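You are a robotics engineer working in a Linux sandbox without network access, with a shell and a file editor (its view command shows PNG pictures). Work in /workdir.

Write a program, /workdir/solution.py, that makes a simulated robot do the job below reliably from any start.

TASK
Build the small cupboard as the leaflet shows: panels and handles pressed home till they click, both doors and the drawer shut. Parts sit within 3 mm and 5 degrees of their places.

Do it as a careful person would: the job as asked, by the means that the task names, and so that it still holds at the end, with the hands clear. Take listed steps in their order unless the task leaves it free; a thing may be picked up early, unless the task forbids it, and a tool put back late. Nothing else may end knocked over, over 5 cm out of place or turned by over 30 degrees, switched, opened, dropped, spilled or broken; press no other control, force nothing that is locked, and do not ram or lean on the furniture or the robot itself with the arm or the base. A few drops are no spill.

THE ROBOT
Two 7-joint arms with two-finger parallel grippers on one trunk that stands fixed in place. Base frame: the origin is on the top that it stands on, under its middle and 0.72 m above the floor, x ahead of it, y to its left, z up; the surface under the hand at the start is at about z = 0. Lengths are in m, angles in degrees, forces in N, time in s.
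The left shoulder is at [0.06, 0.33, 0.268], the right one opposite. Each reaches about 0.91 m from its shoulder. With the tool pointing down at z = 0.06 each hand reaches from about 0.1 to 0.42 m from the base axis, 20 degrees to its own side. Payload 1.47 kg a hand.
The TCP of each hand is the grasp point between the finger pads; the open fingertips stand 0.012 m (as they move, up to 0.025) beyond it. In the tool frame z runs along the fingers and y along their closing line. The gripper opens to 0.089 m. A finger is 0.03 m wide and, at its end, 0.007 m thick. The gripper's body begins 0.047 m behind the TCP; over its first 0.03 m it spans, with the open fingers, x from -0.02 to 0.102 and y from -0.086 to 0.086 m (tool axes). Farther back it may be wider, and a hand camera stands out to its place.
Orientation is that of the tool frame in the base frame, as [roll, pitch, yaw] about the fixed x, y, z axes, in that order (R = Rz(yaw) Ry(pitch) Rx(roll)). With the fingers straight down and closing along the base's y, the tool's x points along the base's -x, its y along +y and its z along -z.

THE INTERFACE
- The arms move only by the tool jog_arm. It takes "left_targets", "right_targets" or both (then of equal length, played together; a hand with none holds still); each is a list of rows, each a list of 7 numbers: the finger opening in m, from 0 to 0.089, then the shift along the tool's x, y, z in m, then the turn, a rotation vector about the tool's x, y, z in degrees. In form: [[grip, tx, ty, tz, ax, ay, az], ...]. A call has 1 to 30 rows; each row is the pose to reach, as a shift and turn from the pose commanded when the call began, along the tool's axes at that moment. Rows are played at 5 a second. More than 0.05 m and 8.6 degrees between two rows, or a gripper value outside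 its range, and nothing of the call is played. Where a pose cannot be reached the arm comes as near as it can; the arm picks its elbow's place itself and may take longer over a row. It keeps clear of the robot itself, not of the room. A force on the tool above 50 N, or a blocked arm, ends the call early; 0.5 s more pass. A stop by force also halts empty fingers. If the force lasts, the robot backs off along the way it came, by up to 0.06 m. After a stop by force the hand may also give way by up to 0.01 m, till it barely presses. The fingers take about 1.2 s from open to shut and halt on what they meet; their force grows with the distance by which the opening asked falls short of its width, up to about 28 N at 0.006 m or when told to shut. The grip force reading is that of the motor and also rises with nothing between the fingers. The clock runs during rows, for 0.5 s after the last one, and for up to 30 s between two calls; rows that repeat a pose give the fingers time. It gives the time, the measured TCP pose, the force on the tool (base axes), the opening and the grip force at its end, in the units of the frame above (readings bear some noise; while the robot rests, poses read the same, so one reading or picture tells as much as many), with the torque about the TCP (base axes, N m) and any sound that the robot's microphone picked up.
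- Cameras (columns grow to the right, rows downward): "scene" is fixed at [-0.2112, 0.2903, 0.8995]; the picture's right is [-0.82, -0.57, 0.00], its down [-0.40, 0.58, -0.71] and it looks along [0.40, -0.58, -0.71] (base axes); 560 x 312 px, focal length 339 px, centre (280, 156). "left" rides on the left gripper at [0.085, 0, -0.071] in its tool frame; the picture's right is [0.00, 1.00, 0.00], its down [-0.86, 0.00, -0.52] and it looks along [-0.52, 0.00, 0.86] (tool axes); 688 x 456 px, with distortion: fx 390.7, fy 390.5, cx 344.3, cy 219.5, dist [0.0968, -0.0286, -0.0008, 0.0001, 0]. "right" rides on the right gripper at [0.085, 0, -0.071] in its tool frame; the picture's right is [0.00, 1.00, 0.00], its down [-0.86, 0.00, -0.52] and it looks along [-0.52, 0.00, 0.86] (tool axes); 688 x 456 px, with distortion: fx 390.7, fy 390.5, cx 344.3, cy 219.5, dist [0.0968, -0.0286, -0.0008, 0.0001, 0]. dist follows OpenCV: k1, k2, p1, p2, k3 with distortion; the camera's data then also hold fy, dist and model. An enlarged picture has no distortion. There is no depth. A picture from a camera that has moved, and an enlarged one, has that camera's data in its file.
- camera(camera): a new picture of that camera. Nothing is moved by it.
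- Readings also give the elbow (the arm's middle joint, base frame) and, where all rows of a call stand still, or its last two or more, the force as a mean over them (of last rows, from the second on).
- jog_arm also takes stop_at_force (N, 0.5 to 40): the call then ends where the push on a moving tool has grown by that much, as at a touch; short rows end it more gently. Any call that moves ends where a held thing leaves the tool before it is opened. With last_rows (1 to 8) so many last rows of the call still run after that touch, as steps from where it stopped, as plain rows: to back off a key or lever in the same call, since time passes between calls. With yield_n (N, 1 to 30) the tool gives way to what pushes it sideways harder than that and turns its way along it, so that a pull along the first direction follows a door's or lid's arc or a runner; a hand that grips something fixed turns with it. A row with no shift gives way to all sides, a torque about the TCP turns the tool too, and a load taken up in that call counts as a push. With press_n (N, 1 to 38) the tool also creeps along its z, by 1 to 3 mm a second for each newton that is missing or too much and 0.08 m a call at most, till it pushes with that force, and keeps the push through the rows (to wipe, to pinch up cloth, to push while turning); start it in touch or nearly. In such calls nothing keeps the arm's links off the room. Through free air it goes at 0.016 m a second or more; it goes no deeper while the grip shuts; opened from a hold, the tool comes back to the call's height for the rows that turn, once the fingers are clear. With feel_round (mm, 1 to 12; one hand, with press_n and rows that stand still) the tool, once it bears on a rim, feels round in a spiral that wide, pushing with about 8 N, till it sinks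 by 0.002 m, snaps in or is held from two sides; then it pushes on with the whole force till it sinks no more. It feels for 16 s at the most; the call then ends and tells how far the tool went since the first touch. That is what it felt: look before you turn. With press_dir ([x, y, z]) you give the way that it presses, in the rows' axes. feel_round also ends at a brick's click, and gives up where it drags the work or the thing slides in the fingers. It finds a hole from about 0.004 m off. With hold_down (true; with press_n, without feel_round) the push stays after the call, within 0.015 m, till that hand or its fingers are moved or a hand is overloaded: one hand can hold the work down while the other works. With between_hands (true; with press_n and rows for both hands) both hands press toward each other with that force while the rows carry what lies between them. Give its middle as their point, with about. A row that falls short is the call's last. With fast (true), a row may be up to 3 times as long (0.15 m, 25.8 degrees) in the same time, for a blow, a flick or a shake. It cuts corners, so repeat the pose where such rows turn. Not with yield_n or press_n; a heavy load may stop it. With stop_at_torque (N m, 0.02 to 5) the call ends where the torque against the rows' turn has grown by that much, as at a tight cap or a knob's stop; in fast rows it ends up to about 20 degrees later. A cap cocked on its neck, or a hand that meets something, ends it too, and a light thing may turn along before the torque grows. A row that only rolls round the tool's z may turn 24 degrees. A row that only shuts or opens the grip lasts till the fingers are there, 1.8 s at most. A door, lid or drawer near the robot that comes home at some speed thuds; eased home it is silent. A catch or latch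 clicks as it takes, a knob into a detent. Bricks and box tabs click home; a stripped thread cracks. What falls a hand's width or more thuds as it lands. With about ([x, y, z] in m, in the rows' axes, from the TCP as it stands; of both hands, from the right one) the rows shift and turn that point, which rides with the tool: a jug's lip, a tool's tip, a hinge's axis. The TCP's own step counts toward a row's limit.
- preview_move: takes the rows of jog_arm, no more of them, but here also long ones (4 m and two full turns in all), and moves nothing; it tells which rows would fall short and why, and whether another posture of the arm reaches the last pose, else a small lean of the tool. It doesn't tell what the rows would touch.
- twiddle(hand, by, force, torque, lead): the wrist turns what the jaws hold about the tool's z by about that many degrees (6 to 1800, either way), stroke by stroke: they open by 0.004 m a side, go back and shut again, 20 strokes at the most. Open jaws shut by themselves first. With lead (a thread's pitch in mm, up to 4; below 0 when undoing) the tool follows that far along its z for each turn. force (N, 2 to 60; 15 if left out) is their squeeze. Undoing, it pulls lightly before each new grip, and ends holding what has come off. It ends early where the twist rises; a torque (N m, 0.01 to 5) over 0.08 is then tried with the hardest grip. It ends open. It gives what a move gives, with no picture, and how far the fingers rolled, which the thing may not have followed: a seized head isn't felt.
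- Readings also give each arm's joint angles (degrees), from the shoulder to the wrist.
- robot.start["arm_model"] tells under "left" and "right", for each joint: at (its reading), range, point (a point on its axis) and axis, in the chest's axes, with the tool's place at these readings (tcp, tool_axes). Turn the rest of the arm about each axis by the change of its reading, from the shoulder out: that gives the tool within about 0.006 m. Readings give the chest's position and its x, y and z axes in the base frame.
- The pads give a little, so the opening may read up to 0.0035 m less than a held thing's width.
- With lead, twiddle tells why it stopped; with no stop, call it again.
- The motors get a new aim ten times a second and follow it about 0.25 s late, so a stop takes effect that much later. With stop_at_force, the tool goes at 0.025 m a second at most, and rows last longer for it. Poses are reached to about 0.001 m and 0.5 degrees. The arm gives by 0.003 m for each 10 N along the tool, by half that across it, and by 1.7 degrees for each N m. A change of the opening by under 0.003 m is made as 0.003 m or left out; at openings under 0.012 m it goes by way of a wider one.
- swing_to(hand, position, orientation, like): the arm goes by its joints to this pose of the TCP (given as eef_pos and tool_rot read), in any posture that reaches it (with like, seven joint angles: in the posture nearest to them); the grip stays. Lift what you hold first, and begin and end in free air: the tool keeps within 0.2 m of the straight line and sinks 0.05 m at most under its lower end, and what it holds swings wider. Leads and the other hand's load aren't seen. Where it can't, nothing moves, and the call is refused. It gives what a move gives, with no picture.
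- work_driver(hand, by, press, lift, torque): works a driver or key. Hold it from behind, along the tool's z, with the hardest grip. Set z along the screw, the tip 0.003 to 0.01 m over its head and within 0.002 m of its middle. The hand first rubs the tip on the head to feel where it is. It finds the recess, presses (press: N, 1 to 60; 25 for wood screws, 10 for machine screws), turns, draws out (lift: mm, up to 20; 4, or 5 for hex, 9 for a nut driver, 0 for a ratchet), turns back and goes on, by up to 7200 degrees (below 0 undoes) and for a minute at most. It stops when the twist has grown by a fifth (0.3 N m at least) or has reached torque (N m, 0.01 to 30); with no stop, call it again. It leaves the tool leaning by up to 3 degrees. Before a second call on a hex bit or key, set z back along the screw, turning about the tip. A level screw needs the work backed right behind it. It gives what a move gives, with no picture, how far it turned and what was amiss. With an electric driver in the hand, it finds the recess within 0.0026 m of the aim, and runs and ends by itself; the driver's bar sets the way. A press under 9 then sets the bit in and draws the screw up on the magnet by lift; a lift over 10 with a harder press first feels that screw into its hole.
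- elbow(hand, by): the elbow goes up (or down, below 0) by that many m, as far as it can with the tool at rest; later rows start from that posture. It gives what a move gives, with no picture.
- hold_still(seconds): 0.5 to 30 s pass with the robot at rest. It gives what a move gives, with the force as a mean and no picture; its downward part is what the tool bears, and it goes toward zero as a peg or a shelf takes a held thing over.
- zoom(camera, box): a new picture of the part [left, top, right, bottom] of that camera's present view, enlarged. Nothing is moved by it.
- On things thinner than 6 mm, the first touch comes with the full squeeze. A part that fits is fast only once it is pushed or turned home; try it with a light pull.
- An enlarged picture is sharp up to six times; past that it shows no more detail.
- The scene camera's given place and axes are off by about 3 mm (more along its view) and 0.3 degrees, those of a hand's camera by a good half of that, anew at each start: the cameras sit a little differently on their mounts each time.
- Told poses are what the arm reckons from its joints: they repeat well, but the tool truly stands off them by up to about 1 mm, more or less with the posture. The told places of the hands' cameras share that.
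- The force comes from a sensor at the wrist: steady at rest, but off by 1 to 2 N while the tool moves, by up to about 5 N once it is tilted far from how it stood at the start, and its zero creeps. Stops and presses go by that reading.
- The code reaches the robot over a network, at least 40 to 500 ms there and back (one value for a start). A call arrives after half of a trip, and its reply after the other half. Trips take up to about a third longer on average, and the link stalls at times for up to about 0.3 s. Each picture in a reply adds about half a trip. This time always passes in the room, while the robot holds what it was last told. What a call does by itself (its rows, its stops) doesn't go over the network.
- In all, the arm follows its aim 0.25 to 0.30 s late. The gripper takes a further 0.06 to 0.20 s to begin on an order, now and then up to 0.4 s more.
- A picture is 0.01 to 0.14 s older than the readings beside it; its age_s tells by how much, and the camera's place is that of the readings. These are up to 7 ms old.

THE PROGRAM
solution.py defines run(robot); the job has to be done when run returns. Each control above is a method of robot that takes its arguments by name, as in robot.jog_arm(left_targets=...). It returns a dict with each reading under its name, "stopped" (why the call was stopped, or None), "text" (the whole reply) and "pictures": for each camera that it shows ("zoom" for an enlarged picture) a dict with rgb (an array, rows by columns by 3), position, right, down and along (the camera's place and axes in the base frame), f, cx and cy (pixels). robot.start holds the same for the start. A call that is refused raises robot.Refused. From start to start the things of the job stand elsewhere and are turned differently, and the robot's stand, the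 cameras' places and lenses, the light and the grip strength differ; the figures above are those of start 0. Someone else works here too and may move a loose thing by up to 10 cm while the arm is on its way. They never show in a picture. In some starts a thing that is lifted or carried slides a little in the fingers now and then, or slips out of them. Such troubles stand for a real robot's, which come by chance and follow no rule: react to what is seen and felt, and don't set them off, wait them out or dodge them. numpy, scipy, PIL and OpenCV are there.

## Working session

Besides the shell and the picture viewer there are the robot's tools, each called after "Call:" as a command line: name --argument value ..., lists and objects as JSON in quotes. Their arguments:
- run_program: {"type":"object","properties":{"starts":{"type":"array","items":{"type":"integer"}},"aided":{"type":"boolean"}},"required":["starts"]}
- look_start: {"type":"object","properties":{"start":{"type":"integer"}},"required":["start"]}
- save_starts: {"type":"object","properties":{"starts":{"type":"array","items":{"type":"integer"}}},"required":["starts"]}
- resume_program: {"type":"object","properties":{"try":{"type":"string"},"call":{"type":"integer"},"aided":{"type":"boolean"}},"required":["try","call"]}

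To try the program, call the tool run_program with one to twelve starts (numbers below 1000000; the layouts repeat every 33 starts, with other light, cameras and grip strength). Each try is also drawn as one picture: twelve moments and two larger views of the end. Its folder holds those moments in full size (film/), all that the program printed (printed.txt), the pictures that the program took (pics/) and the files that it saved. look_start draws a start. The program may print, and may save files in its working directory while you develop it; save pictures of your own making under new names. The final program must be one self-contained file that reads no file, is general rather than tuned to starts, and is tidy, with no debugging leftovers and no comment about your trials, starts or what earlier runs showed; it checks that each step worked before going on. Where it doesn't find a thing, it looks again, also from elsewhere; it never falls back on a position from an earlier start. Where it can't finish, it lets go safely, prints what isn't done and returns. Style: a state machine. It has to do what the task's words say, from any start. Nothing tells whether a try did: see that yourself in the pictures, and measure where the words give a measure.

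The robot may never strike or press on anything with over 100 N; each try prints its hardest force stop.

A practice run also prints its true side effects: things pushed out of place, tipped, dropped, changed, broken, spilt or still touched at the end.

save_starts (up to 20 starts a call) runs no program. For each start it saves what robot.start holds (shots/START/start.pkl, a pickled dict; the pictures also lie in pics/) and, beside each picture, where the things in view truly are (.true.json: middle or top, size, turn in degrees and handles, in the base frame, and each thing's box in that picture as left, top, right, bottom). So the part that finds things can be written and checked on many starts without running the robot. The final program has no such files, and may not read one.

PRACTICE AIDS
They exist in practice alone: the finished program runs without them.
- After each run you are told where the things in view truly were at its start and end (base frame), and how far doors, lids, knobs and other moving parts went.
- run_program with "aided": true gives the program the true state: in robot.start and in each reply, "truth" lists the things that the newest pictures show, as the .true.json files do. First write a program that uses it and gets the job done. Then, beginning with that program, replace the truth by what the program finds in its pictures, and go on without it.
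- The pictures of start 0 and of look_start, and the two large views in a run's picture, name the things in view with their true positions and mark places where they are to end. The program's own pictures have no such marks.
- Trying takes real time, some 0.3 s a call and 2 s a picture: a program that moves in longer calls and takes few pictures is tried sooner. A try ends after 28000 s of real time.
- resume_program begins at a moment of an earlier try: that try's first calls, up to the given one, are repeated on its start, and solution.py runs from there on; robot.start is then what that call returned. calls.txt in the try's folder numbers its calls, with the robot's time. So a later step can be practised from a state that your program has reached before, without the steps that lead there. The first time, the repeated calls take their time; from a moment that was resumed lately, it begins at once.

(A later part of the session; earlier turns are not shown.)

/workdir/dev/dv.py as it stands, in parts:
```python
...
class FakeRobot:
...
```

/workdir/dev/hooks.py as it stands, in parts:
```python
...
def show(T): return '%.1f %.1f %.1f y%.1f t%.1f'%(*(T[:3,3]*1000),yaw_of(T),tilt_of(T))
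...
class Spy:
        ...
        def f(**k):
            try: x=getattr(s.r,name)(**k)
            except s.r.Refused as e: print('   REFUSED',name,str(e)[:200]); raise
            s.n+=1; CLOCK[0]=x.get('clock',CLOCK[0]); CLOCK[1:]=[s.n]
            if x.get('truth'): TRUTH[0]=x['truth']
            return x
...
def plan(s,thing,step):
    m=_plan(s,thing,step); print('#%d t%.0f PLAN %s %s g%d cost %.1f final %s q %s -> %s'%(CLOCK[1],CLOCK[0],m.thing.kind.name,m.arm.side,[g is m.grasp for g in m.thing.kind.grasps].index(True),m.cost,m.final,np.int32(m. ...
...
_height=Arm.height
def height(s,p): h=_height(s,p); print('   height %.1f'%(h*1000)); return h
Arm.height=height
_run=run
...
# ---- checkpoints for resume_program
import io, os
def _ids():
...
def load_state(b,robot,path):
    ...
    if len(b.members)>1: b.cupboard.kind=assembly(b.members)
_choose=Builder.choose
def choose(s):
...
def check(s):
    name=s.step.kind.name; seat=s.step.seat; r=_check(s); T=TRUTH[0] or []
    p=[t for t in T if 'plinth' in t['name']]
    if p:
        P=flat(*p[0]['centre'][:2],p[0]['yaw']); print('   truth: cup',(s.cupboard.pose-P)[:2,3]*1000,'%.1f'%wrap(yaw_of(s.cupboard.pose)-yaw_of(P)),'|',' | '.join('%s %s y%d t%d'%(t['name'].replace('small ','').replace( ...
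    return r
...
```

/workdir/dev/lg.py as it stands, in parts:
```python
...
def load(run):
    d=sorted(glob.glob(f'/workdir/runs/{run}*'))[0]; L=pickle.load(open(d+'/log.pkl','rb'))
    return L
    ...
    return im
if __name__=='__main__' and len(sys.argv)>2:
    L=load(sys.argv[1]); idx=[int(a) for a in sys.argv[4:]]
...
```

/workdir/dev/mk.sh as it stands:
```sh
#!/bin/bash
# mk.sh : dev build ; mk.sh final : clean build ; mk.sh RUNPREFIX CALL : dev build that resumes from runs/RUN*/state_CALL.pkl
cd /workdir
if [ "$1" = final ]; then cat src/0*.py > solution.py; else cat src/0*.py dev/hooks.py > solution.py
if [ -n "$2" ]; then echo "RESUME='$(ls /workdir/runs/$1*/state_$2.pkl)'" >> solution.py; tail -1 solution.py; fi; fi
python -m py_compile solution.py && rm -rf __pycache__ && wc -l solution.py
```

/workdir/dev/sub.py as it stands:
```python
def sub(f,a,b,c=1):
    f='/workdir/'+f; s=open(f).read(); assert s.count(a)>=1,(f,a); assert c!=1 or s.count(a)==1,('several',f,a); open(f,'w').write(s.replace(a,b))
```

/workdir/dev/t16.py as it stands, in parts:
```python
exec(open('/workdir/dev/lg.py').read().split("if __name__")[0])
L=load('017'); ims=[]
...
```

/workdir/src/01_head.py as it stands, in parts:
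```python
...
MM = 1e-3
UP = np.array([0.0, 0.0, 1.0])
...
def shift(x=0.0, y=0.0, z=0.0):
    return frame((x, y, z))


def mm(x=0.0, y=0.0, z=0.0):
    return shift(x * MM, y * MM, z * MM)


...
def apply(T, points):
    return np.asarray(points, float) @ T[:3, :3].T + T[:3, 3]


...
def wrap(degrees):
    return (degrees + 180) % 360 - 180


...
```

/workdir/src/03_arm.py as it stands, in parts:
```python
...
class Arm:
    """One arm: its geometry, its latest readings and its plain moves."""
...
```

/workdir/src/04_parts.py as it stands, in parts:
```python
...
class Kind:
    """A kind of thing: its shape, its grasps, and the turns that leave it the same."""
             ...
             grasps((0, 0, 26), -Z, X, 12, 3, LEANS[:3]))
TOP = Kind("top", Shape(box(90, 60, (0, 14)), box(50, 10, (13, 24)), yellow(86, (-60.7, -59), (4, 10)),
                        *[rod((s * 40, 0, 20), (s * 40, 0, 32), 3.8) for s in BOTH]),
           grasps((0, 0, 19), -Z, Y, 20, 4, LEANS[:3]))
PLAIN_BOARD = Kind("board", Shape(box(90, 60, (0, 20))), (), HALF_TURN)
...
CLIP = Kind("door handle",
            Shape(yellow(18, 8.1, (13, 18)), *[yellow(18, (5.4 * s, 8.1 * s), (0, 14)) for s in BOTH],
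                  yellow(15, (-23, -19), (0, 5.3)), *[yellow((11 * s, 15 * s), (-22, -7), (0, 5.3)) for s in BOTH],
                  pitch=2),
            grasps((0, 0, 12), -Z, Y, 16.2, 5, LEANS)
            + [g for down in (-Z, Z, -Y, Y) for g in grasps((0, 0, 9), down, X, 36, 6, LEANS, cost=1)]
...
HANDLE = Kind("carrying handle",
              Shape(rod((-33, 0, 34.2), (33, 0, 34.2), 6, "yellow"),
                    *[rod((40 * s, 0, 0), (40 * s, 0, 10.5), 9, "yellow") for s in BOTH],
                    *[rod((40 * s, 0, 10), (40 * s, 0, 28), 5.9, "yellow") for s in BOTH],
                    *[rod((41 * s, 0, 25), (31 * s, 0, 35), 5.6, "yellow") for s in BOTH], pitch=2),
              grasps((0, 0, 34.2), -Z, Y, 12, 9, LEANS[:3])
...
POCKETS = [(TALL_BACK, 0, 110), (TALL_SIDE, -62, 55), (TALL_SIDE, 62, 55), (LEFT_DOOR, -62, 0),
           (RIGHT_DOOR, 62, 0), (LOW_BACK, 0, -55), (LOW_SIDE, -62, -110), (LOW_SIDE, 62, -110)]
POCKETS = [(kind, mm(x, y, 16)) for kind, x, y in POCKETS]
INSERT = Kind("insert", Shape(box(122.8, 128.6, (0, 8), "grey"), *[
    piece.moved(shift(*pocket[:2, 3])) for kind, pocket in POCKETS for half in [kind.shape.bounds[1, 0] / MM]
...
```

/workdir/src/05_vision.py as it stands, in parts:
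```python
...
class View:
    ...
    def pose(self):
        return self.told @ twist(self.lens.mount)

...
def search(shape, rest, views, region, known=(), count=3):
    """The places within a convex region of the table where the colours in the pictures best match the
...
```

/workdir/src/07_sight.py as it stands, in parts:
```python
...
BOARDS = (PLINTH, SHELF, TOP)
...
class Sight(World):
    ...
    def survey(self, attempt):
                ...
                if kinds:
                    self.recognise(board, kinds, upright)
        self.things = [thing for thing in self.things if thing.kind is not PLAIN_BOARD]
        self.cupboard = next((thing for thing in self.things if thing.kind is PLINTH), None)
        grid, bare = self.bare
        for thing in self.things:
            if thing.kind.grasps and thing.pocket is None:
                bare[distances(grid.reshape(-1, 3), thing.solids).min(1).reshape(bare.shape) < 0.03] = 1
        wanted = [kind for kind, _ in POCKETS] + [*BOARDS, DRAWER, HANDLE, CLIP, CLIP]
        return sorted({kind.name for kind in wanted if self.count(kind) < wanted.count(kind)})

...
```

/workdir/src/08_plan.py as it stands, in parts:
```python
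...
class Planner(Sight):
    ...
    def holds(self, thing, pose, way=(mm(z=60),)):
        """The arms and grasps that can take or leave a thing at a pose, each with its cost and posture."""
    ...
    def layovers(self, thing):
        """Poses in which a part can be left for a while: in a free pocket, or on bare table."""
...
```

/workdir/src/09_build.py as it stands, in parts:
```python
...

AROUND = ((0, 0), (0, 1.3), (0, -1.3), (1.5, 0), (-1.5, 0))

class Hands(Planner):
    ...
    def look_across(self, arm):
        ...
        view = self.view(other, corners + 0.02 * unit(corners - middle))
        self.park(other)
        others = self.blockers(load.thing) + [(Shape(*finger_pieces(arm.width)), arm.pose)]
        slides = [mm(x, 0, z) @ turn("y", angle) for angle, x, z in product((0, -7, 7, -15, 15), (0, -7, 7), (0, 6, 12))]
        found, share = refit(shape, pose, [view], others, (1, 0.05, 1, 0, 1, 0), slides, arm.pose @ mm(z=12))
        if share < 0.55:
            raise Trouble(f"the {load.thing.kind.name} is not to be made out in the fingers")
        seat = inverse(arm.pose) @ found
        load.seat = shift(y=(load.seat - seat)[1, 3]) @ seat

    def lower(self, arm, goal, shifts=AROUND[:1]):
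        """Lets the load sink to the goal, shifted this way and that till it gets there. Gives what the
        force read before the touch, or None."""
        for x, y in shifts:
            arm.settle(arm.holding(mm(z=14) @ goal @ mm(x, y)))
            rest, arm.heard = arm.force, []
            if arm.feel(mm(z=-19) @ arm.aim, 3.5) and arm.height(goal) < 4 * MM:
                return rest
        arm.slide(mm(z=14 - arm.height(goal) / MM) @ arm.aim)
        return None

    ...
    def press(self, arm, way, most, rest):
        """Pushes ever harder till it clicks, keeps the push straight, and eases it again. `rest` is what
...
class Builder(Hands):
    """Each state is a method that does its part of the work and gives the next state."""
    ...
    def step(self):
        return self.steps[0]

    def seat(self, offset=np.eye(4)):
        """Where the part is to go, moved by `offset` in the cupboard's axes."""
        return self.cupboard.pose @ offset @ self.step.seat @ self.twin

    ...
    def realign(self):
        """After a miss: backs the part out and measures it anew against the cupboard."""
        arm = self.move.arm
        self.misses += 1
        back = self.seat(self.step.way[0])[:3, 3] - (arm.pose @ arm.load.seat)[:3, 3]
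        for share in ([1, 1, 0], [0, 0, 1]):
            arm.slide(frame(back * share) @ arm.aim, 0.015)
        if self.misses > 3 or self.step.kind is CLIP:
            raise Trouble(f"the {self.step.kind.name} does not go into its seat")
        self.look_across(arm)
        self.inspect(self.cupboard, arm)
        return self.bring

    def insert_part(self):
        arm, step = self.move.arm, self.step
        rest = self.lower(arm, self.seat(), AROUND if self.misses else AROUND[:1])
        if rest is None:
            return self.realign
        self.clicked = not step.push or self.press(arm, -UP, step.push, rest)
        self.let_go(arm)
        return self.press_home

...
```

```bash
cd /workdir; head -120 runs/020_start40/printed.txt | cut -c1-200
```

```text
#119 t0 PLAN left door left g0 cost 0.1 final True q [-12 -17   0 157   0  40  70] -> [ 34 -17   0 156   0  41  27]
  v3 calibrate [1.7 0.5 0. ] [0. 0. 0.] q0.71 [ 1.6  1.7 -3.7 -1.6  0.2 -1.4]
  v4 l observe insert [2.  0.2 0. ] [0.  0.  0.1] q0.79 err [0.3 0.7] 0.2 
#137 t246 PLAN left door left g0 cost 0.3 final True q [-11 -17   0 157   0  40  71] -> [ 34 -18   0 156   0  41  27]
  v5 l observe cupboard [-1.9 -0.3  0. ] [ 0.  0. -0.] q0.84 err [0.1 0.9] 0.5 
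#139 t249 PLAN left door left g0 cost 0.1 final True q [-11 -17   0 157   0  40  71] -> [ 34 -17   0 156   0  41  27]
  v6 l observe left door [-0.2 -0.9  0. ] [-0.3 -0.   0.2] q0.73 err [0.5 0.4] 0.4 
   #155 l lower z115.6 F[0.  0.3 0.8] w9.9 row 7: F 
   height 4.9
   height 4.9
  v7 look_across [ 1.5  0.  -0.9] [ 0.  -0.2  0. ] q0.95
  v8 l observe cupboard [ 0.2 -0.1  0. ] [ 0.   0.  -0.1] q0.82 err [0.2 0.8] 0.3 
   #173 l lower z118.9 F[0.1 0.3 0.7] w9.9 row 6: F 
   height 7.3
   #176 l lower z117.2 F[ 0.   0.3 -0.3] w9.9 row 6: F 
   height 5.5
   #179 l lower z117.3 F[-0.2  0.2 -0.3] w9.9 row 7: F 
   height 5.7
   #182 l lower z110.8 F[ 0.3 -0.1  0.7] w9.9 row 10: F 
   height -0.8
The left door is in. True
  v9 l observe cupboard [ 0.1 -0.   0. ] [0.  0.  0.1] q0.87 err [0.4 0.7] 0.4 
   truth: cup [-0.4 -0.7] 0.4 | left pink [-42.9 -52.6  71. ] y0 t0
#188 t337 PLAN right door left g0 cost 0.2 final True q [ 11 -20   0 160   0  40  94] -> [ 43 -36   0 169   0  46  36]
  v10 l observe right door [-0.2 -0.1 -0. ] [ 0.2  0.  -0.3] q0.98 err [0.7 0. ] -0.2 
   #203 l lower z110.6 F[0.5 0.1 0.3] w9.9 row 10: F 
   height -0.1
The right door is in. True
  v11 l observe cupboard [-0.3 -0.3  0. ] [0. 0. 0.] q0.74 err [0.1 0.4] 0.4 
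   truth: cup [-0.1 -0.4] 0.4 | left pink [-41.9 -52.5  71. ] y0 t0 | right pin [ 42.7 -52.2  71. ] y0 t0
#209 t376 PLAN door handle right g0 cost 0.4 final True q [   9   12    0  139    0   28 -103] -> [ 62  19   0 107   0  52  69]
  v12 r observe cupboard [2.3 0.8 0. ] [ 0.   0.  -0.2] q0.71 err [2.3 1.2] 0.2 
#215 t390 PLAN door handle right g0 cost 0.2 final True q [   9   12    0  139    0   28 -103] -> [ 62  19   0 108   0  52  69]
  v13 r observe door handle [-1.  -1.9  0. ] [ 0.   0.  -1.6] q0.97 err [-0.9 -1.4] 0.3 
   #228 r fit_clip z159.3 F[ 0.4  0.1 -0.1] w16.4  
   #229 r fit_clip z139.5 F[0.5 0.2 0. ] w16.4  
   #230 r fit_clip z137.7 F[ 0.7 -0.3  0.2] w16.4  
   #231 r fit_clip z136.3 F[0.6 0.1 0.9] w16.4 row 4: F 
   height 1.4
   #232 r press z136.2 F[ 0.8 -0.4  6.4] w16.4  
   #233 r press z136.1 F[-0.2 -0.3 11.4] w16.4  
   #234 r press z135.3 F[ 0.4 -0.9 18.6] w16.4  ['snap']
   #235 r press z135.4 F[1.  1.6 0.4] w16.4  
   #236 r fit_clip z135.3 F[0.4 0.3 0.3] w39.5  
   #237 r fit_clip z185.4 F[0.2 0.1 0.3] w39.5  
The door handle is in. True
  v14 r observe cupboard [-0.4  0.   0. ] [0.  0.  0.1] q0.84 err [1.9 1.3] 0.4 
   truth: cup [-2.1 -1. ] 0.4 | left pink [-41.9 -52.5  71. ] y0 t0 | right pin [ 42.7 -52.2  71. ] y0 t0 | door hand [-24.8 -60.5 112. ] y0 t0
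#240 t438 PLAN door handle right g0 cost 0.1 final True q [-18   0   0 156   0  23 -43] -> [ 68  16   0 111   0  51  74]
  v15 r observe door handle [ 1.6 -2.2  0. ] [ 0.   0.  -0.4] q0.98 err [1.  0.4] -0.4 
   #255 r fit_clip z158.3 F[ 0.1  0.1 -0.6] w16.4  
   #256 r fit_clip z158.3 F[ 0.1  0.1 -0.5] w16.4  
   #257 r fit_clip z139.0 F[ 0.2 -0.1  0.2] w16.4  
   #258 r fit_clip z136.8 F[0.  0.2 0. ] w16.4  
   #259 r fit_clip z136.0 F[ 0.1 -0.2  0.8] w16.4 row 3: F 
   height 1.8
   #260 r press z135.9 F[-0.6 -0.1  6.6] w16.4  
   #261 r press z135.9 F[-0.3 -0.2 12. ] w16.4  
   #262 r press z135.7 F[ 0.   0.  17.1] w16.4  
   #263 r press z134.7 F[ 0.7 -0.9 24.1] w16.4  ['snap']
   #264 r press z134.9 F[-0.7  2.2  0.2] w16.4  
   #265 r fit_clip z134.7 F[0.1 0.5 0.1] w39.5  
   #266 r fit_clip z185.0 F[ 0.2  0.  -0.3] w39.5  
The door handle is in. True
  v16 r observe cupboard [-0.1  0.3  0. ] [0.  0.  0.2] q0.79 err [1.9 0.6] 0.6 
   truth: cup [-2.  -0.3] 0.6 | left pink [-41.8 -53.5  71. ] y1 t0 | right pin [ 42.7 -52.2  71. ] y0 t0 | door hand [-24.8 -60.5 112. ] y0 t0 | door hand [ 26.5 -60.2 112. ] y0 t0
#269 t489 PLAN shelf left g0 cost 0.3 final True q [ 76  16   0 129   0  34 -18] -> [ 46 -27   0 152   0  54 -49]
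  v17 l observe cupboard [-1.7 -0.1  0. ] [ 0.   0.  -0.1] q0.81 err [0.3 0.4] 0.5 
#275 t504 PLAN shelf left g0 cost 0.1 final True q [ 76  16   0 129   0  34 -18] -> [ 46 -26   0 152   0  54 -50]
  v18 l observe shelf [-2.6 -0.9  0. ] [0.  0.  0.2] q0.79 err [0.2 1. ] 0.1 
   #287 l lower z171.3 F[ 0.1 -1.1  0.2] w12.0 row 9: F 
   height 1.6
   #288 l press z171.2 F[ 1.  -1.7  5.2] w12.0  
   #289 l press z171.2 F[-0.4 -2.5 14.2] w12.0  
   #290 l press z171.0 F[ 0.5 -0.2 22.2] w12.0  
   #291 l press z169.7 F[ 0.1 -2.  28.2] w12.0  ['snap']
   #292 l press z169.7 F[2.4 0.4 1.7] w12.0  
The shelf is in. True
  v19 l observe cupboard [0.  0.6 0. ] [ 0.   0.  -0.4] q0.73 err [0.3 1. ] 0.1 
   truth: cup [-0.4 -1. ] 0.1 | left pink [-41.8 -53.5  71. ] y1 t0 | right pin [ 43.7 -52.1  71. ] y0 t0 | shelf [  0.   0. 137.] y0 t0
#297 t546 PLAN low back left g0 cost 0.3 final True q [ -2 -24   0 172   0  32  80] -> [ 53 -20   0 144   0  56  46]
  v20 l observe low back [-0.  -0.3  0. ] [ 0.2  0.  -0.1] q1.00 err [ 0.8 -0.2] 0.1 
   #311 l lower z194.1 F[ 0.  -0.4 -0.8] w9.9 row 7: F 
   height 4.7
   height 4.7
  v21 look_across [ 1.   0.4 -0.8] [-0.  -0.1  0. ] q0.95
  v22 l observe cupboard [-0.2  0.2  0. ] [ 0.   0.  -0.1] q0.80 err [0.1 1.2] -0.0 
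   #325 l lower z195.2 F[ 0.2 -0.7 -0.6] w9.9 row 7: F 
   height 5.0
   #328 l lower z196.7 F[ 0.1 -0.8  0.1] w9.9 row 6: F 
   height 6.5
   #331 l lower z194.2 F[-1.6 -1.2 -0.2] w9.9 row 8: F 
   height 4.0
   #332 l press z191.6 F[-0.6 -3.5  0.1] w9.9  
   #333 l press z189.9 F[-0.3 -2.6  8.2] w9.9  
   #334 l press z188.7 F[ 2.2 -1.9 14.6] w9.9  ['snap']
   #335 l press z188.8 F[-0.1 -0.9  0.1] w9.9  
The low back is in. True
  v23 l observe cupboard [ 0.4 -0.8  0. ] [ 0.   0.  -0.3] q0.67 err [0.4 1.4] -0.3 
   truth: cup [-0.5 -1.3] -0.3 | left pink [-42.9 -52.6  71. ] y0 t0 | right pin [ 42.7 -52.2  71. ] y0 t0 | tall back [-0.4 52.3 72. ] y0 t0 | low back  [ -0.4  52.3 171. ] y0 t0
#340 t622 PLAN low side right g0 cost 0.2 final True q [ 72  44   0  80   0  55 -10] -> [ 54  10   0 110   0  59 -27]
  v24 r observe insert [ 0.1 -2.6  0. ] [ 0.   0.  -0.1] q0.75 err [ 0.4 -1.9] 0.1 
#347 t637 PLAN low side right g0 cost 0.2 final True q [73 44  0 80  0 54 -9] -> [ 54  10   0 110   0  59 -27]
  v25 r observe cupboard [1.4 0.3 0. ] [0.  0.  0.1] q0.69 err [1.8 1.7] -0.2 
#349 t640 PLAN low side right g0 cost 0.0 final True q [73 44  0 80  0 54 -9] -> [ 54  10   0 110   0  59 -27]
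  v26 r observe low side [-0.2 -0.5  0. ] [-0.2 -0.   0. ] q0.98 err [ 0.5 -3. ] 0.1 
   #365 r lower z193.7 F[ 0.8  0.1 -0.2] w9.9 row 8: F 
   height 3.6
   #366 r press z190.7 F[2.3 2.2 0.8] w9.9  
   #367 r press z190.3 F[ 0.   0.2 11.9] w9.9  
   #368 r press z189.2 F[ 2.4  1.8 16.7] w9.9  ['snap']
   #369 r press z189.3 F[-0.6  2.7  0.7] w9.9  
The low side is in. True
  v27 r observe cupboard [0.6 0.7 0. ] [ 0.   0.  -0.7] q0.60 err [2.4 1.4] 0.2 
   truth: cup [-2.6 -1. ] 0.2 | left pink [-42.1 -52.4  71. ] y0 t0 | right pin [ 43.7 -52.4  71. ] y0 t0 | tall side [82.7  0.5 72. ] y-180 t0 | tall side [-81.7  -0.4  72. ] y0 t0 | low side  [-81.7
#374 t689 PLAN low side left g1 cost 2.5 final True q [-37 -17   0 164  22  53  28] -> [ 69 -21   0 142 -11  80 -24]
  v28 l observe insert [-0.2  2.5  0. ] [0.  0.  0.1] q0.93 err [0.1 0.6] 0.2 
#380 t704 PLAN low side left g1 cost 2.5 final True q [-37 -16   0 164  22  52  29] -> [ 69 -21   0 142 -11  80 -24]
  v29 l observe cupboard [-2.3 -0.3  0. ] [ 0.  0. -0.] q0.64 err [0.1 1.1] 0.1 
#382 t707 PLAN low side left g1 cost 2.3 final True q [-37 -16   0 164  22  52  29] -> [ 69 -20   0 142 -11  80 -24]
```

View /workdir/runs/020_start40/film.png

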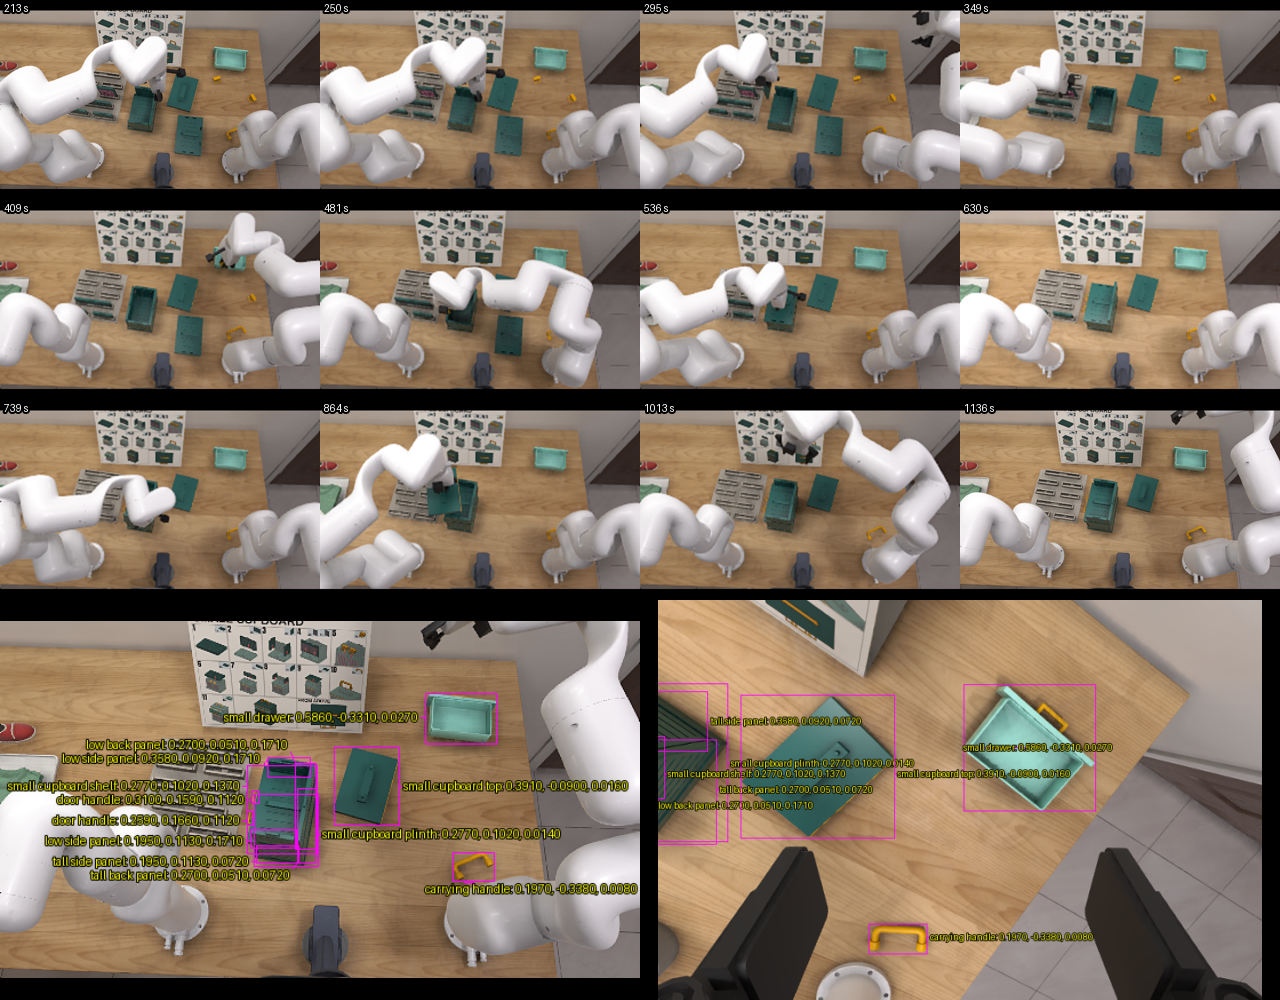

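```bash
cd /workdir
python - <<'E'
exec(open('/workdir/dev/sub.py').read())
sub('src/09_build.py','''            if arm.feel(mm(z=-19) @ arm.aim, 3.5) and arm.height(goal) < 4 * MM:
                return rest
''','''            for force in (3.5, 6, 8):
                touched = arm.feel(shift(z=-arm.height(goal) - 5 * MM) @ arm.aim, force)
                if not touched or not 2.5 * MM < arm.height(goal) < ENTERED:
                    break
            if touched and arm.height(goal) < ENTERED:
                return rest
''')
sub('src/09_build.py','''AROUND = (''','''ENTERED = 6.5 * MM
AROUND = (''')
sub('src/09_build.py','''        load.seat = shift(y=(load.seat - seat)[1, 3]) @ seat
''','''        seat = shift(y=(load.seat - seat)[1, 3]) @ seat
        if np.abs(apply(seat, shape.corners) - apply(load.seat, shape.corners)).max() > 2.5 * MM:
            load.seat = seat
''')
sub('src/09_build.py','''        if self.misses > 3 or self.step.kind is CLIP:
''','''        if self.misses > 3 or self.step.kind not in RACKED:
''')
sub('src/09_build.py','''        rest = self.lower(arm, self.seat(), AROUND if self.misses else AROUND[:1])
        if rest is None:
            return self.realign
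        self.clicked = not step.push or self.press(arm, -UP, step.push, rest)
''','''        rest = self.lower(arm, self.seat(), AROUND[:1] if step.kind in RACKED and not self.misses else AROUND)
        if rest is None:
            return self.realign
        self.clicked = step.push and self.press(arm, -UP, step.push, rest)
        if not self.clicked and arm.height(self.seat()) > 3 * MM:
            return self.realign
''')
sub('src/04_parts.py','''INSERT = Kind(''','''RACKED = [kind for kind, _ in POCKETS]
INSERT = Kind(''')
sub('src/07_sight.py','[kind for kind, _ in POCKETS] + [*BOARDS,','[*RACKED, *BOARDS,')
sub('dev/hooks.py','''def height(s,p): h=_height(s,p); print('   height %.1f'%(h*1000)); return h
Arm.height=height''','''_feel=Arm.feel
def feel(s,*a,**k):
    r=_feel(s,*a,**k); f=sys._getframe(1)
    if f.f_code.co_name=='lower': print('      h%.1f'%(s.height(f.f_locals['goal'])*1000),(f.f_locals['x'],f.f_locals['y']))
    return r
Arm.feel=feel''')
sub('dev/hooks.py','''np.linalg.norm(np.subtract(t['centre'],p[0]['centre'])[:2])<.11 and (name.split()[-1] in t['name'] or 'pink' in t['name'])''','''np.linalg.norm(np.subtract(t['centre'],p[0]['centre'])[:2])<.11 and (name.replace('left ','').replace('right ','') in t['name'] or 'pink' in t['name'] and abs(wrap(t['yaw']-p[0]['yaw']))>1)''')
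E
sed -n 121,130p runs/020_start40/printed.txt | cut -c1-150; ls runs/020_start40/state_40*; dev/mk.sh 020 407
```

```text
  v30 l observe low side [ 0.2 -0.4  0. ] [-0.  -0.   0.1] q0.91 err [0.7 0.4] 0.3 
   #399 l lower z194.7 F[-0.6  0.1  0.8] w9.9 row 9: F 
   height 0.5
   #400 l press z194.6 F[-1.2 -0.4  4.7] w9.9  
   #401 l press z193.4 F[0.8 0.2 9.5] w9.9  ['snap']
   #402 l press z193.4 F[ 0.  -2.6  0. ] w9.9  
The low side is in. True
  v31 l observe cupboard [0.5 0.2 0. ] [ 0.   0.  -0.1] q0.67 err [0.8 0.3] 0.0 
   truth: cup [-0.8 -0.2] 0.0 | left pink [-42.  -53.4  71. ] y0 t0 | right pin [ 43.7 -52.4  71. ] y0 t0 | tall side [82.7  0.5 72. ] y-180 t0 | tall
#407 t755 PLAN top left g3 cost 0.2 final True q [ 52  27   0 113   0  39  37] -> [  46  -31    0  143    0   67 -141]
runs/020_start40/state_407.pkl
RESUME='/workdir/runs/020_start40/state_407.pkl'
1899 solution.py
```

Call:
resume_program --try "020_start40" --call 407 --aided true

```text
start 40: the program ran to its end; ended at 813 s after 28 calls; force stops 0; side effects: none; picture: runs/021_start40/film.png
truly, at the start (base frame, m): small cupboard plinth middle [0.279, 0.104, 0.014], turned 173.0 degrees; left small pink door middle [0.371, 0.396, 0.065], turned -97.0 degrees; right small pink door middle [0.357, 0.273, 0.065], turned -97.0 degrees; small drawer middle [0.586, -0.331, 0.027], turned 84.0 degrees; tall back panel middle [0.473, 0.322, 0.066], turned -97.0 degrees; tall side panel middle [0.426, 0.39, 0.066], turned 173.0 degrees; tall side panel middle [0.411, 0.266, 0.066], turned 173.0 degrees; door handle middle [0.467, -0.264, 0.009], turned -69.0 degrees; door handle middle [0.371, -0.429, 0.009], turned -155.0 degrees; small cupboard shelf middle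 [0.174, -0.118, 0.015], turned 175.0 degrees; low back panel middle [0.309, 0.341, 0.044], turned -97.0 degrees; low side panel middle [0.262, 0.409, 0.044], turned 173.0 degrees; low side panel middle [0.247, 0.286, 0.044], turned 173.0 degrees; small cupboard top middle [0.392, -0.09, 0.016], turned -15.0 degrees; carrying handle middle [0.197, -0.338, 0.008], turned 115.0 degrees; packing insert middle [0.364, 0.334, 0.014], turned -97.0 degrees
truly, at the end (base frame, m): small cupboard plinth middle [0.277, 0.103, 0.014], turned 172.0 degrees; left small pink door middle [0.326, 0.149, 0.071], turned 172.0 degrees; right small pink door middle [0.242, 0.161, 0.071], turned 172.0 degrees; small drawer middle [0.586, -0.331, 0.027], turned 84.0 degrees; tall back panel middle [0.27, 0.051, 0.072], turned 172.0 degrees; tall side panel middle [0.196, 0.114, 0.072], turned -8.0 degrees; tall side panel middle [0.358, 0.091, 0.072], turned 172.0 degrees; small cupboard shelf middle [0.277, 0.103, 0.137], turned 172.0 degrees; low back panel middle [0.27, 0.051, 0.171], turned 172.0 degrees; low side panel middle [0.196, 0.114, 0.171], turned -8.0 degrees; low side panel middle [0.358, 0.091, 0.171], turned 173.0 degrees; small cupboard top middle [0.277, 0.103, 0.214], turned 172.0 degrees; carrying handle middle [0.197, -0.338, 0.008], turned 115.0 degrees
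#407 t0 PLAN top left g3 cost 0.2 final True q [ 52  27   0 113   0  39  37] -> [  46  -31    0  143    0   67 -141]
  v0 l observe top [3.9 0.8 0. ] [0. 0. 0.] q1.00 err [ 0.2 -0.9] 0.2 
   #422 l lower z244.2 F[-0.8  0.5 -1.2] w22.1 row 7: F 
      h4.5 (0, 0)
   #423 l lower z243.8 F[-0.1 -0.1 -1.5] w22.1 row 4: F 
      h4.1 (0, 0)
   #424 l lower z240.3 F[-0.3 -0.3  0.4] w22.1 row 6: F 
      h0.6 (0, 0)
   #425 l press z240.2 F[ 0.7 -0.9  5.2] w22.1  
   #426 l press z240.1 F[ 0.5 -0.1 15.3] w22.1  
   #427 l press z240.0 F[ 0.1  0.5 21.7] w22.1  
   #428 l press z238.8 F[-0.6 -0.2 29.7] w22.1  ['snap']
   #429 l press z238.9 F[-1.  -2.8  1.7] w22.1  
The top is in. True
  v1 l observe cupboard [-0.4 -0.4  0. ] [0. 0. 0.] q0.61 err [0.3 0.9] 0.0 
   truth: cup [-0.4 -0.9] 0.0 | top [  0.   0. 214.] y0 t0
#434 t802 PLAN carrying handle right g9 cost 3.2 final False q [ 71 -14 -60 166 148 -24 -72] -> [ 67 -15 -30 168 133  74 -77]
Trouble: the right arm cannot get at the carrying handle.
#435 t813 PLAN carrying handle right g9 cost 3.2 final False q [ 71 -14 -60 166 148 -24 -72] -> [ 67 -15 -30 168 133  74 -77]
Trouble: the right arm cannot get at the carrying handle.
#435 t813 PLAN carrying handle right g9 cost 3.2 final False q [ 71 -14 -60 166 148 -24 -72] -> [ 67 -15 -30 168 133  74 -77]
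Trouble: the right arm cannot get at the carrying handle.
END calls 435 clock 813 real 127 cpu 16 views 2
```

```bash
cd /workdir; sed -i 's/box(50, 10, (13, 24)), yellow/box(50, 11, (13, 24)), yellow/; s/grasps((0, 0, 19), -Z, Y, 20, 4/grasps((0, 0, 19), -Z, Y, 22, 4/' src/04_parts.py
cat > dev/st.py <<'E'
exec(open('/workdir/dev/lg.py').read().split("if __name__")[0])
_h=open('/workdir/dev/hooks.py').read()
exec('class Spy: pass\n'+_h[_h.index('import io, os'):_h.index('_choose=')])
def state(run,call):
    r=FakeRobot(0); b=Builder(r); load_state(b,r,glob.glob(f'/workdir/runs/{run}*/state_{call}.pkl')[0]); return b
E
cat > dev/t17.py <<'E'
exec(open('/workdir/dev/st.py').read())
b=state('021',434)
th=[t for t in b.things if t.kind is HANDLE][0]; print(show(th.pose))
for i,g in enumerate(HANDLE.grasps): print(i,(th.pose@g.tool)[:3,2],(th.pose@g.tool)[:3,0],g.cost)
for (arm,i),(c,q) in b.holds(th,th.pose).items(): print(arm.side,i,round(c,2),np.int32(q))
t=time.time(); m=b.plan(th,b.step); print(time.time()-t,show(m.goal))
for p in b.layovers(th)[:8]: print(show(p),[(a.side,i,round(c,1)) for (a,i),(c,q) in b.holds(th,p).items() if i>5])
E
python dev/t17.py
```

```text
177.24 -350.11 10.25 yaw 114.56 tilt 97.21
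0 [-0.9  -0.41  0.13] [ 0.42 -0.91  0.  ] 0.0
1 [-0.99  0.01  0.11] [-0.   -1.    0.05] 1.0
2 [-0.64 -0.76  0.11] [ 0.76 -0.65 -0.05] 1.0
3 [-0.9  -0.41  0.13] [-0.42  0.91  0.  ] 0.0
4 [-0.64 -0.76  0.11] [-0.76  0.65  0.05] 1.0
5 [-0.99  0.01  0.11] [ 0.    1.   -0.05] 1.0
6 [-0. -0. -1.] [-0.42  0.91  0.  ] 0.0
7 [ 0.18 -0.38 -0.91] [-0.38  0.82 -0.42] 1.0
8 [-0.18  0.38 -0.91] [-0.38  0.82  0.42] 1.0
9 [-0. -0. -1.] [ 0.42 -0.91 -0.  ] 0.0
10 [-0.18  0.38 -0.91] [ 0.38 -0.82 -0.42] 1.0
11 [ 0.18 -0.38 -0.91] [ 0.38 -0.82  0.42] 1.0
12 [0.23 0.1  0.97] [ 0.42 -0.91  0.  ] 0.0
13 [0.03 0.48 0.88] [ 0.47 -0.78  0.41] 1.0
14 [ 0.38 -0.29  0.88] [ 0.28 -0.87 -0.41] 1.0
15 [0.23 0.1  0.97] [-0.42  0.91 -0.  ] 0.0
16 [ 0.38 -0.29  0.88] [-0.28  0.87  0.41] 1.0
17 [0.03 0.48 0.88] [-0.47  0.78 -0.41] 1.0
right 6 1.51 [ 71 -14 -60 166 148 -24 107]
right 8 1.83 [ -33   14    0  151 -158  -37   11]
right 9 1.48 [ 71 -14 -60 166 148 -24 -72]
right 11 2.19 [ 31   4  30 171 131 -29  -4]
3.4251623153686523 270.52 58.53 213.00 yaw 172.04 tilt 0.00
270.52 58.53 213.00 yaw 172.04 tilt 0.00 [('right', 6, np.float64(1.4)), ('right', 8, np.float64(1.6)), ('right', 9, np.float64(1.4)), ('right', 10, np.float64(1.6))]
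270.52 58.53 213.00 yaw -7.96 tilt 0.00 [('right', 12, np.float64(1.4)), ('right', 14, np.float64(1.6)), ('right', 15, np.float64(1.4)), ('right', 16, np.float64(1.6))]
349.90 91.87 213.00 yaw -97.96 tilt 0.00 []
349.90 91.87 213.00 yaw 82.04 tilt 0.00 []
282.70 145.69 213.00 yaw -7.96 tilt 0.00 [('left', 6, np.float64(0.4)), ('left', 7, np.float64(1.3)), ('left', 8, np.float64(2.3)), ('left', 9, np.float64(0.5)), ('left', 11, np.float64(1.4))]
282.70 145.69 213.00 yaw 172.04 tilt 0.00 [('left', 12, np.float64(0.4)), ('left', 13, np.float64(1.3)), ('left', 14, np.float64(2.3)), ('left', 15, np.float64(0.5)), ('left', 17, np.float64(1.4))]
203.32 112.35 213.00 yaw 82.04 tilt 0.00 [('left', 6, np.float64(0.9)), ('left', 9, np.float64(0.5))]
203.32 112.35 213.00 yaw -97.96 tilt 0.00 [('left', 12, np.float64(0.9)), ('left', 15, np.float64(0.5))]
```

```bash
cd /workdir; cat dev/t13.py dev/layouts.py; python - <<'E'
import pickle
s=pickle.load(open('/workdir/shots/0/start.pkl','rb')); print(s['arm_model']['left']['range'])
E
```

```text
# offline feasibility of all steps on all layouts
exec(open('/workdir/dev/dv.py').read())
from layouts import truth
import os
def alltruth(s):
    T={}
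    for t in truth(s): T[(t['name'],tuple(t['centre']))]=t
    for d in glob.glob('/workdir/runs/01[45]_*'):
        if int(d.split('start')[1])%33==s:
            for x in pickle.load(open(d+'/survey.pkl','rb')):
                for t in x[3] or []: T.setdefault((t['name'],tuple(t['centre'])),t)
    return list(T.values())
def world_of(s):
    W=Planner(FakeRobot(s)); W.floor=.15; TT=alltruth(s); names={'small cupboard plinth':PLINTH,'small cupboard shelf':SHELF,'small cupboard top':TOP,'small drawer':DRAWER,'door handle':CLIP,'carrying handle':HANDLE,'packing insert':INSERT,'small cupboard leaflet':LEAFLET}
    for t in TT:
        k=names.get(t['name'])
        if k is None: continue
        T=tpose(t)
        if k is DRAWER: T=T@mm(0,-42.4)
        if k is CLIP: T=T@mm(0,7.5)
        if k is HANDLE: T=T@mm(0,20,10.25)@turn('x',97.2)
        if k is LEAFLET: T=T@mm(0,-96)@LEAFLET_REST
        if any(o.kind is k and gap(o.pose,T)[0]<.01 for o in W.things): continue
        W.things.append(Thing(k,T))
    g=lambda k:next((t for t in W.things if t.kind is k),None)
    W.insert,W.cupboard=g(INSERT),g(PLINTH)
    if W.insert is None or W.cupboard is None: return None
    if g(LEAFLET) is None:
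        xs=max(t.corners[:,0].max() for t in W.things if abs(t.middle[1]-W.cupboard.middle[1])<.3)
        W.things.append(Thing(LEAFLET,flat(min(.57,max(.51,xs+.02)),W.cupboard.middle[1],-90)@LEAFLET_REST))
    W.things+=[Thing(k,W.insert.pose@p,p) for k,p in POCKETS]
    W.fixed=np.vstack([TABLE,MAST,solids_of(box((810,1300),2000,(0,2000)))])
    grid=ground((-0.3,-1.1),(1.1,0.9),CELL); ymin=min(t.corners[:,1].min() for t in W.things)-.03
    W.bare=grid,np.uint8((grid[...,0]>.1)&(grid[...,0]<.55)&(grid[...,1]>ymin)&(grid[...,1]<W.insert.middle[1]+.25))
    return W
if __name__=='__main__':
  for s in map(int,sys.argv[1:]) if sys.argv[1:] else range(33):
    W=world_of(s)
    if W is None: print(s,'incomplete'); continue
    out=f'{s:2d} P {W.cupboard.pose[0,3]:.2f},{W.cupboard.pose[1,3]:.2f},{yaw_of(W.cupboard.pose):.0f}: '; members=[(PLINTH,np.eye(4))]; t0=time.time()
    for st in steps_of_leaflet():
        th=next((t for t in W.things if t.kind is st.kind),None)
        if th is None: out+='? '
        else:
            try:
                for k in range(4):
                    m=W.plan(th,st); out+=m.arm.side[0].upper()+('%.0f'%(m.grasp.cost*10) if m.grasp.cost else '')+(' ' if m.final else '>'); W.cupboard.seen_by=m.arm
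                    if m.final: break
                    m.thing.pose=m.goal; out+='(cup %s)'%show(m.goal)[:-10] if m.thing is W.cupboard else ''
            except Trouble as e: out+=f'[{st.kind.name} here={len(W.holds(th,th.pose))} seat={[len(h) for p,h in W.seats(th,st)]}] '
            W.things.remove(th)
        members.append((st.kind,st.seat)); W.cupboard.kind=assembly(members)
    print(out,'%.0fs'%(time.time()-t0),flush=True)
import json, pickle, numpy as np, cv2
def truth(s):
    T={}
    for c in ['scene','right','left']:
        th=json.load(open(f'shots/{s}/pics/000_{c}.true.json'))['things']
        for t in th:
            T[(t['name'],tuple(t['centre']))]=t
    return list(T.values())
if __name__=='__main__':
  ims=[]
  for s in list(range(36)):
    T=truth(s)
    d=pickle.load(open(f'shots/{s}/start.pkl','rb'))
    im=np.full((330,400,3),255,np.uint8)
    P=lambda x,y:(int(200-y*200),int(230-x*200))
    cv2.putText(im,str(s),(5,20),0,0.6,(0,0,0),2)
    cv2.circle(im,P(0,0),4,(0,0,0),-1)
    for y in(.33,-.33): cv2.circle(im,P(0.06,y),10,(0,0,0),1)
    for h in ['left','right']: cv2.drawMarker(im,P(*d[h+'_eef_pos'][:2]),(0,0,255) if h=='left' else (255,0,0))
    cv2.drawMarker(im,P(*d['pictures']['scene']['position'][:2]),(0,150,0),cv2.MARKER_DIAMOND)
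    for t in T:
        a=np.radians(t['yaw']);u=np.array([np.cos(a),np.sin(a)]);v=np.array([-u[1],u[0]]);c=np.array(t['centre'][:2]);sx,sy=t['size'][:2]
        pts=np.array([P(*(c+u*i*sx/2+v*j*sy/2)) for i,j in[(1,1),(1,-1),(-1,-1),(-1,1)]])
        col={'small cupboard plinth':(0,0,255),'small cupboard shelf':(0,160,0),'small cupboard top':(255,0,0),'small drawer':(200,200,0)}.get(t['name'],(0,150,255) if 'handle' in t['name'] else (90,90,90))
        cv2.polylines(im,[pts],True,col,1)
        if t['size'][1]>0.1: cv2.line(im,P(*c),P(*(c-v*sy/2)),col,2)
    ims.append(im)
    print(s,len(T),d['left_eef_pos'],d['right_eef_pos'],d['chest position'],d['pictures']['scene']['position'], sorted(set(t['name'] for t in T if 'door' in t['name'] and 'handle' not in t['name'])))
  for k in range(3):
    cv2.imwrite(f'dev/lay{k}.png',np.vstack([np.hstack(ims[k*12+r*4:k*12+r*4+4]) for r in range(3)]))
[[-175.0, 175.0], [-116.0, 118.0], [-175.0, 175.0], [-3.0, 181.0], [-175.0, 175.0], [-95.0, 178.0], [-175.0, 175.0]]
```

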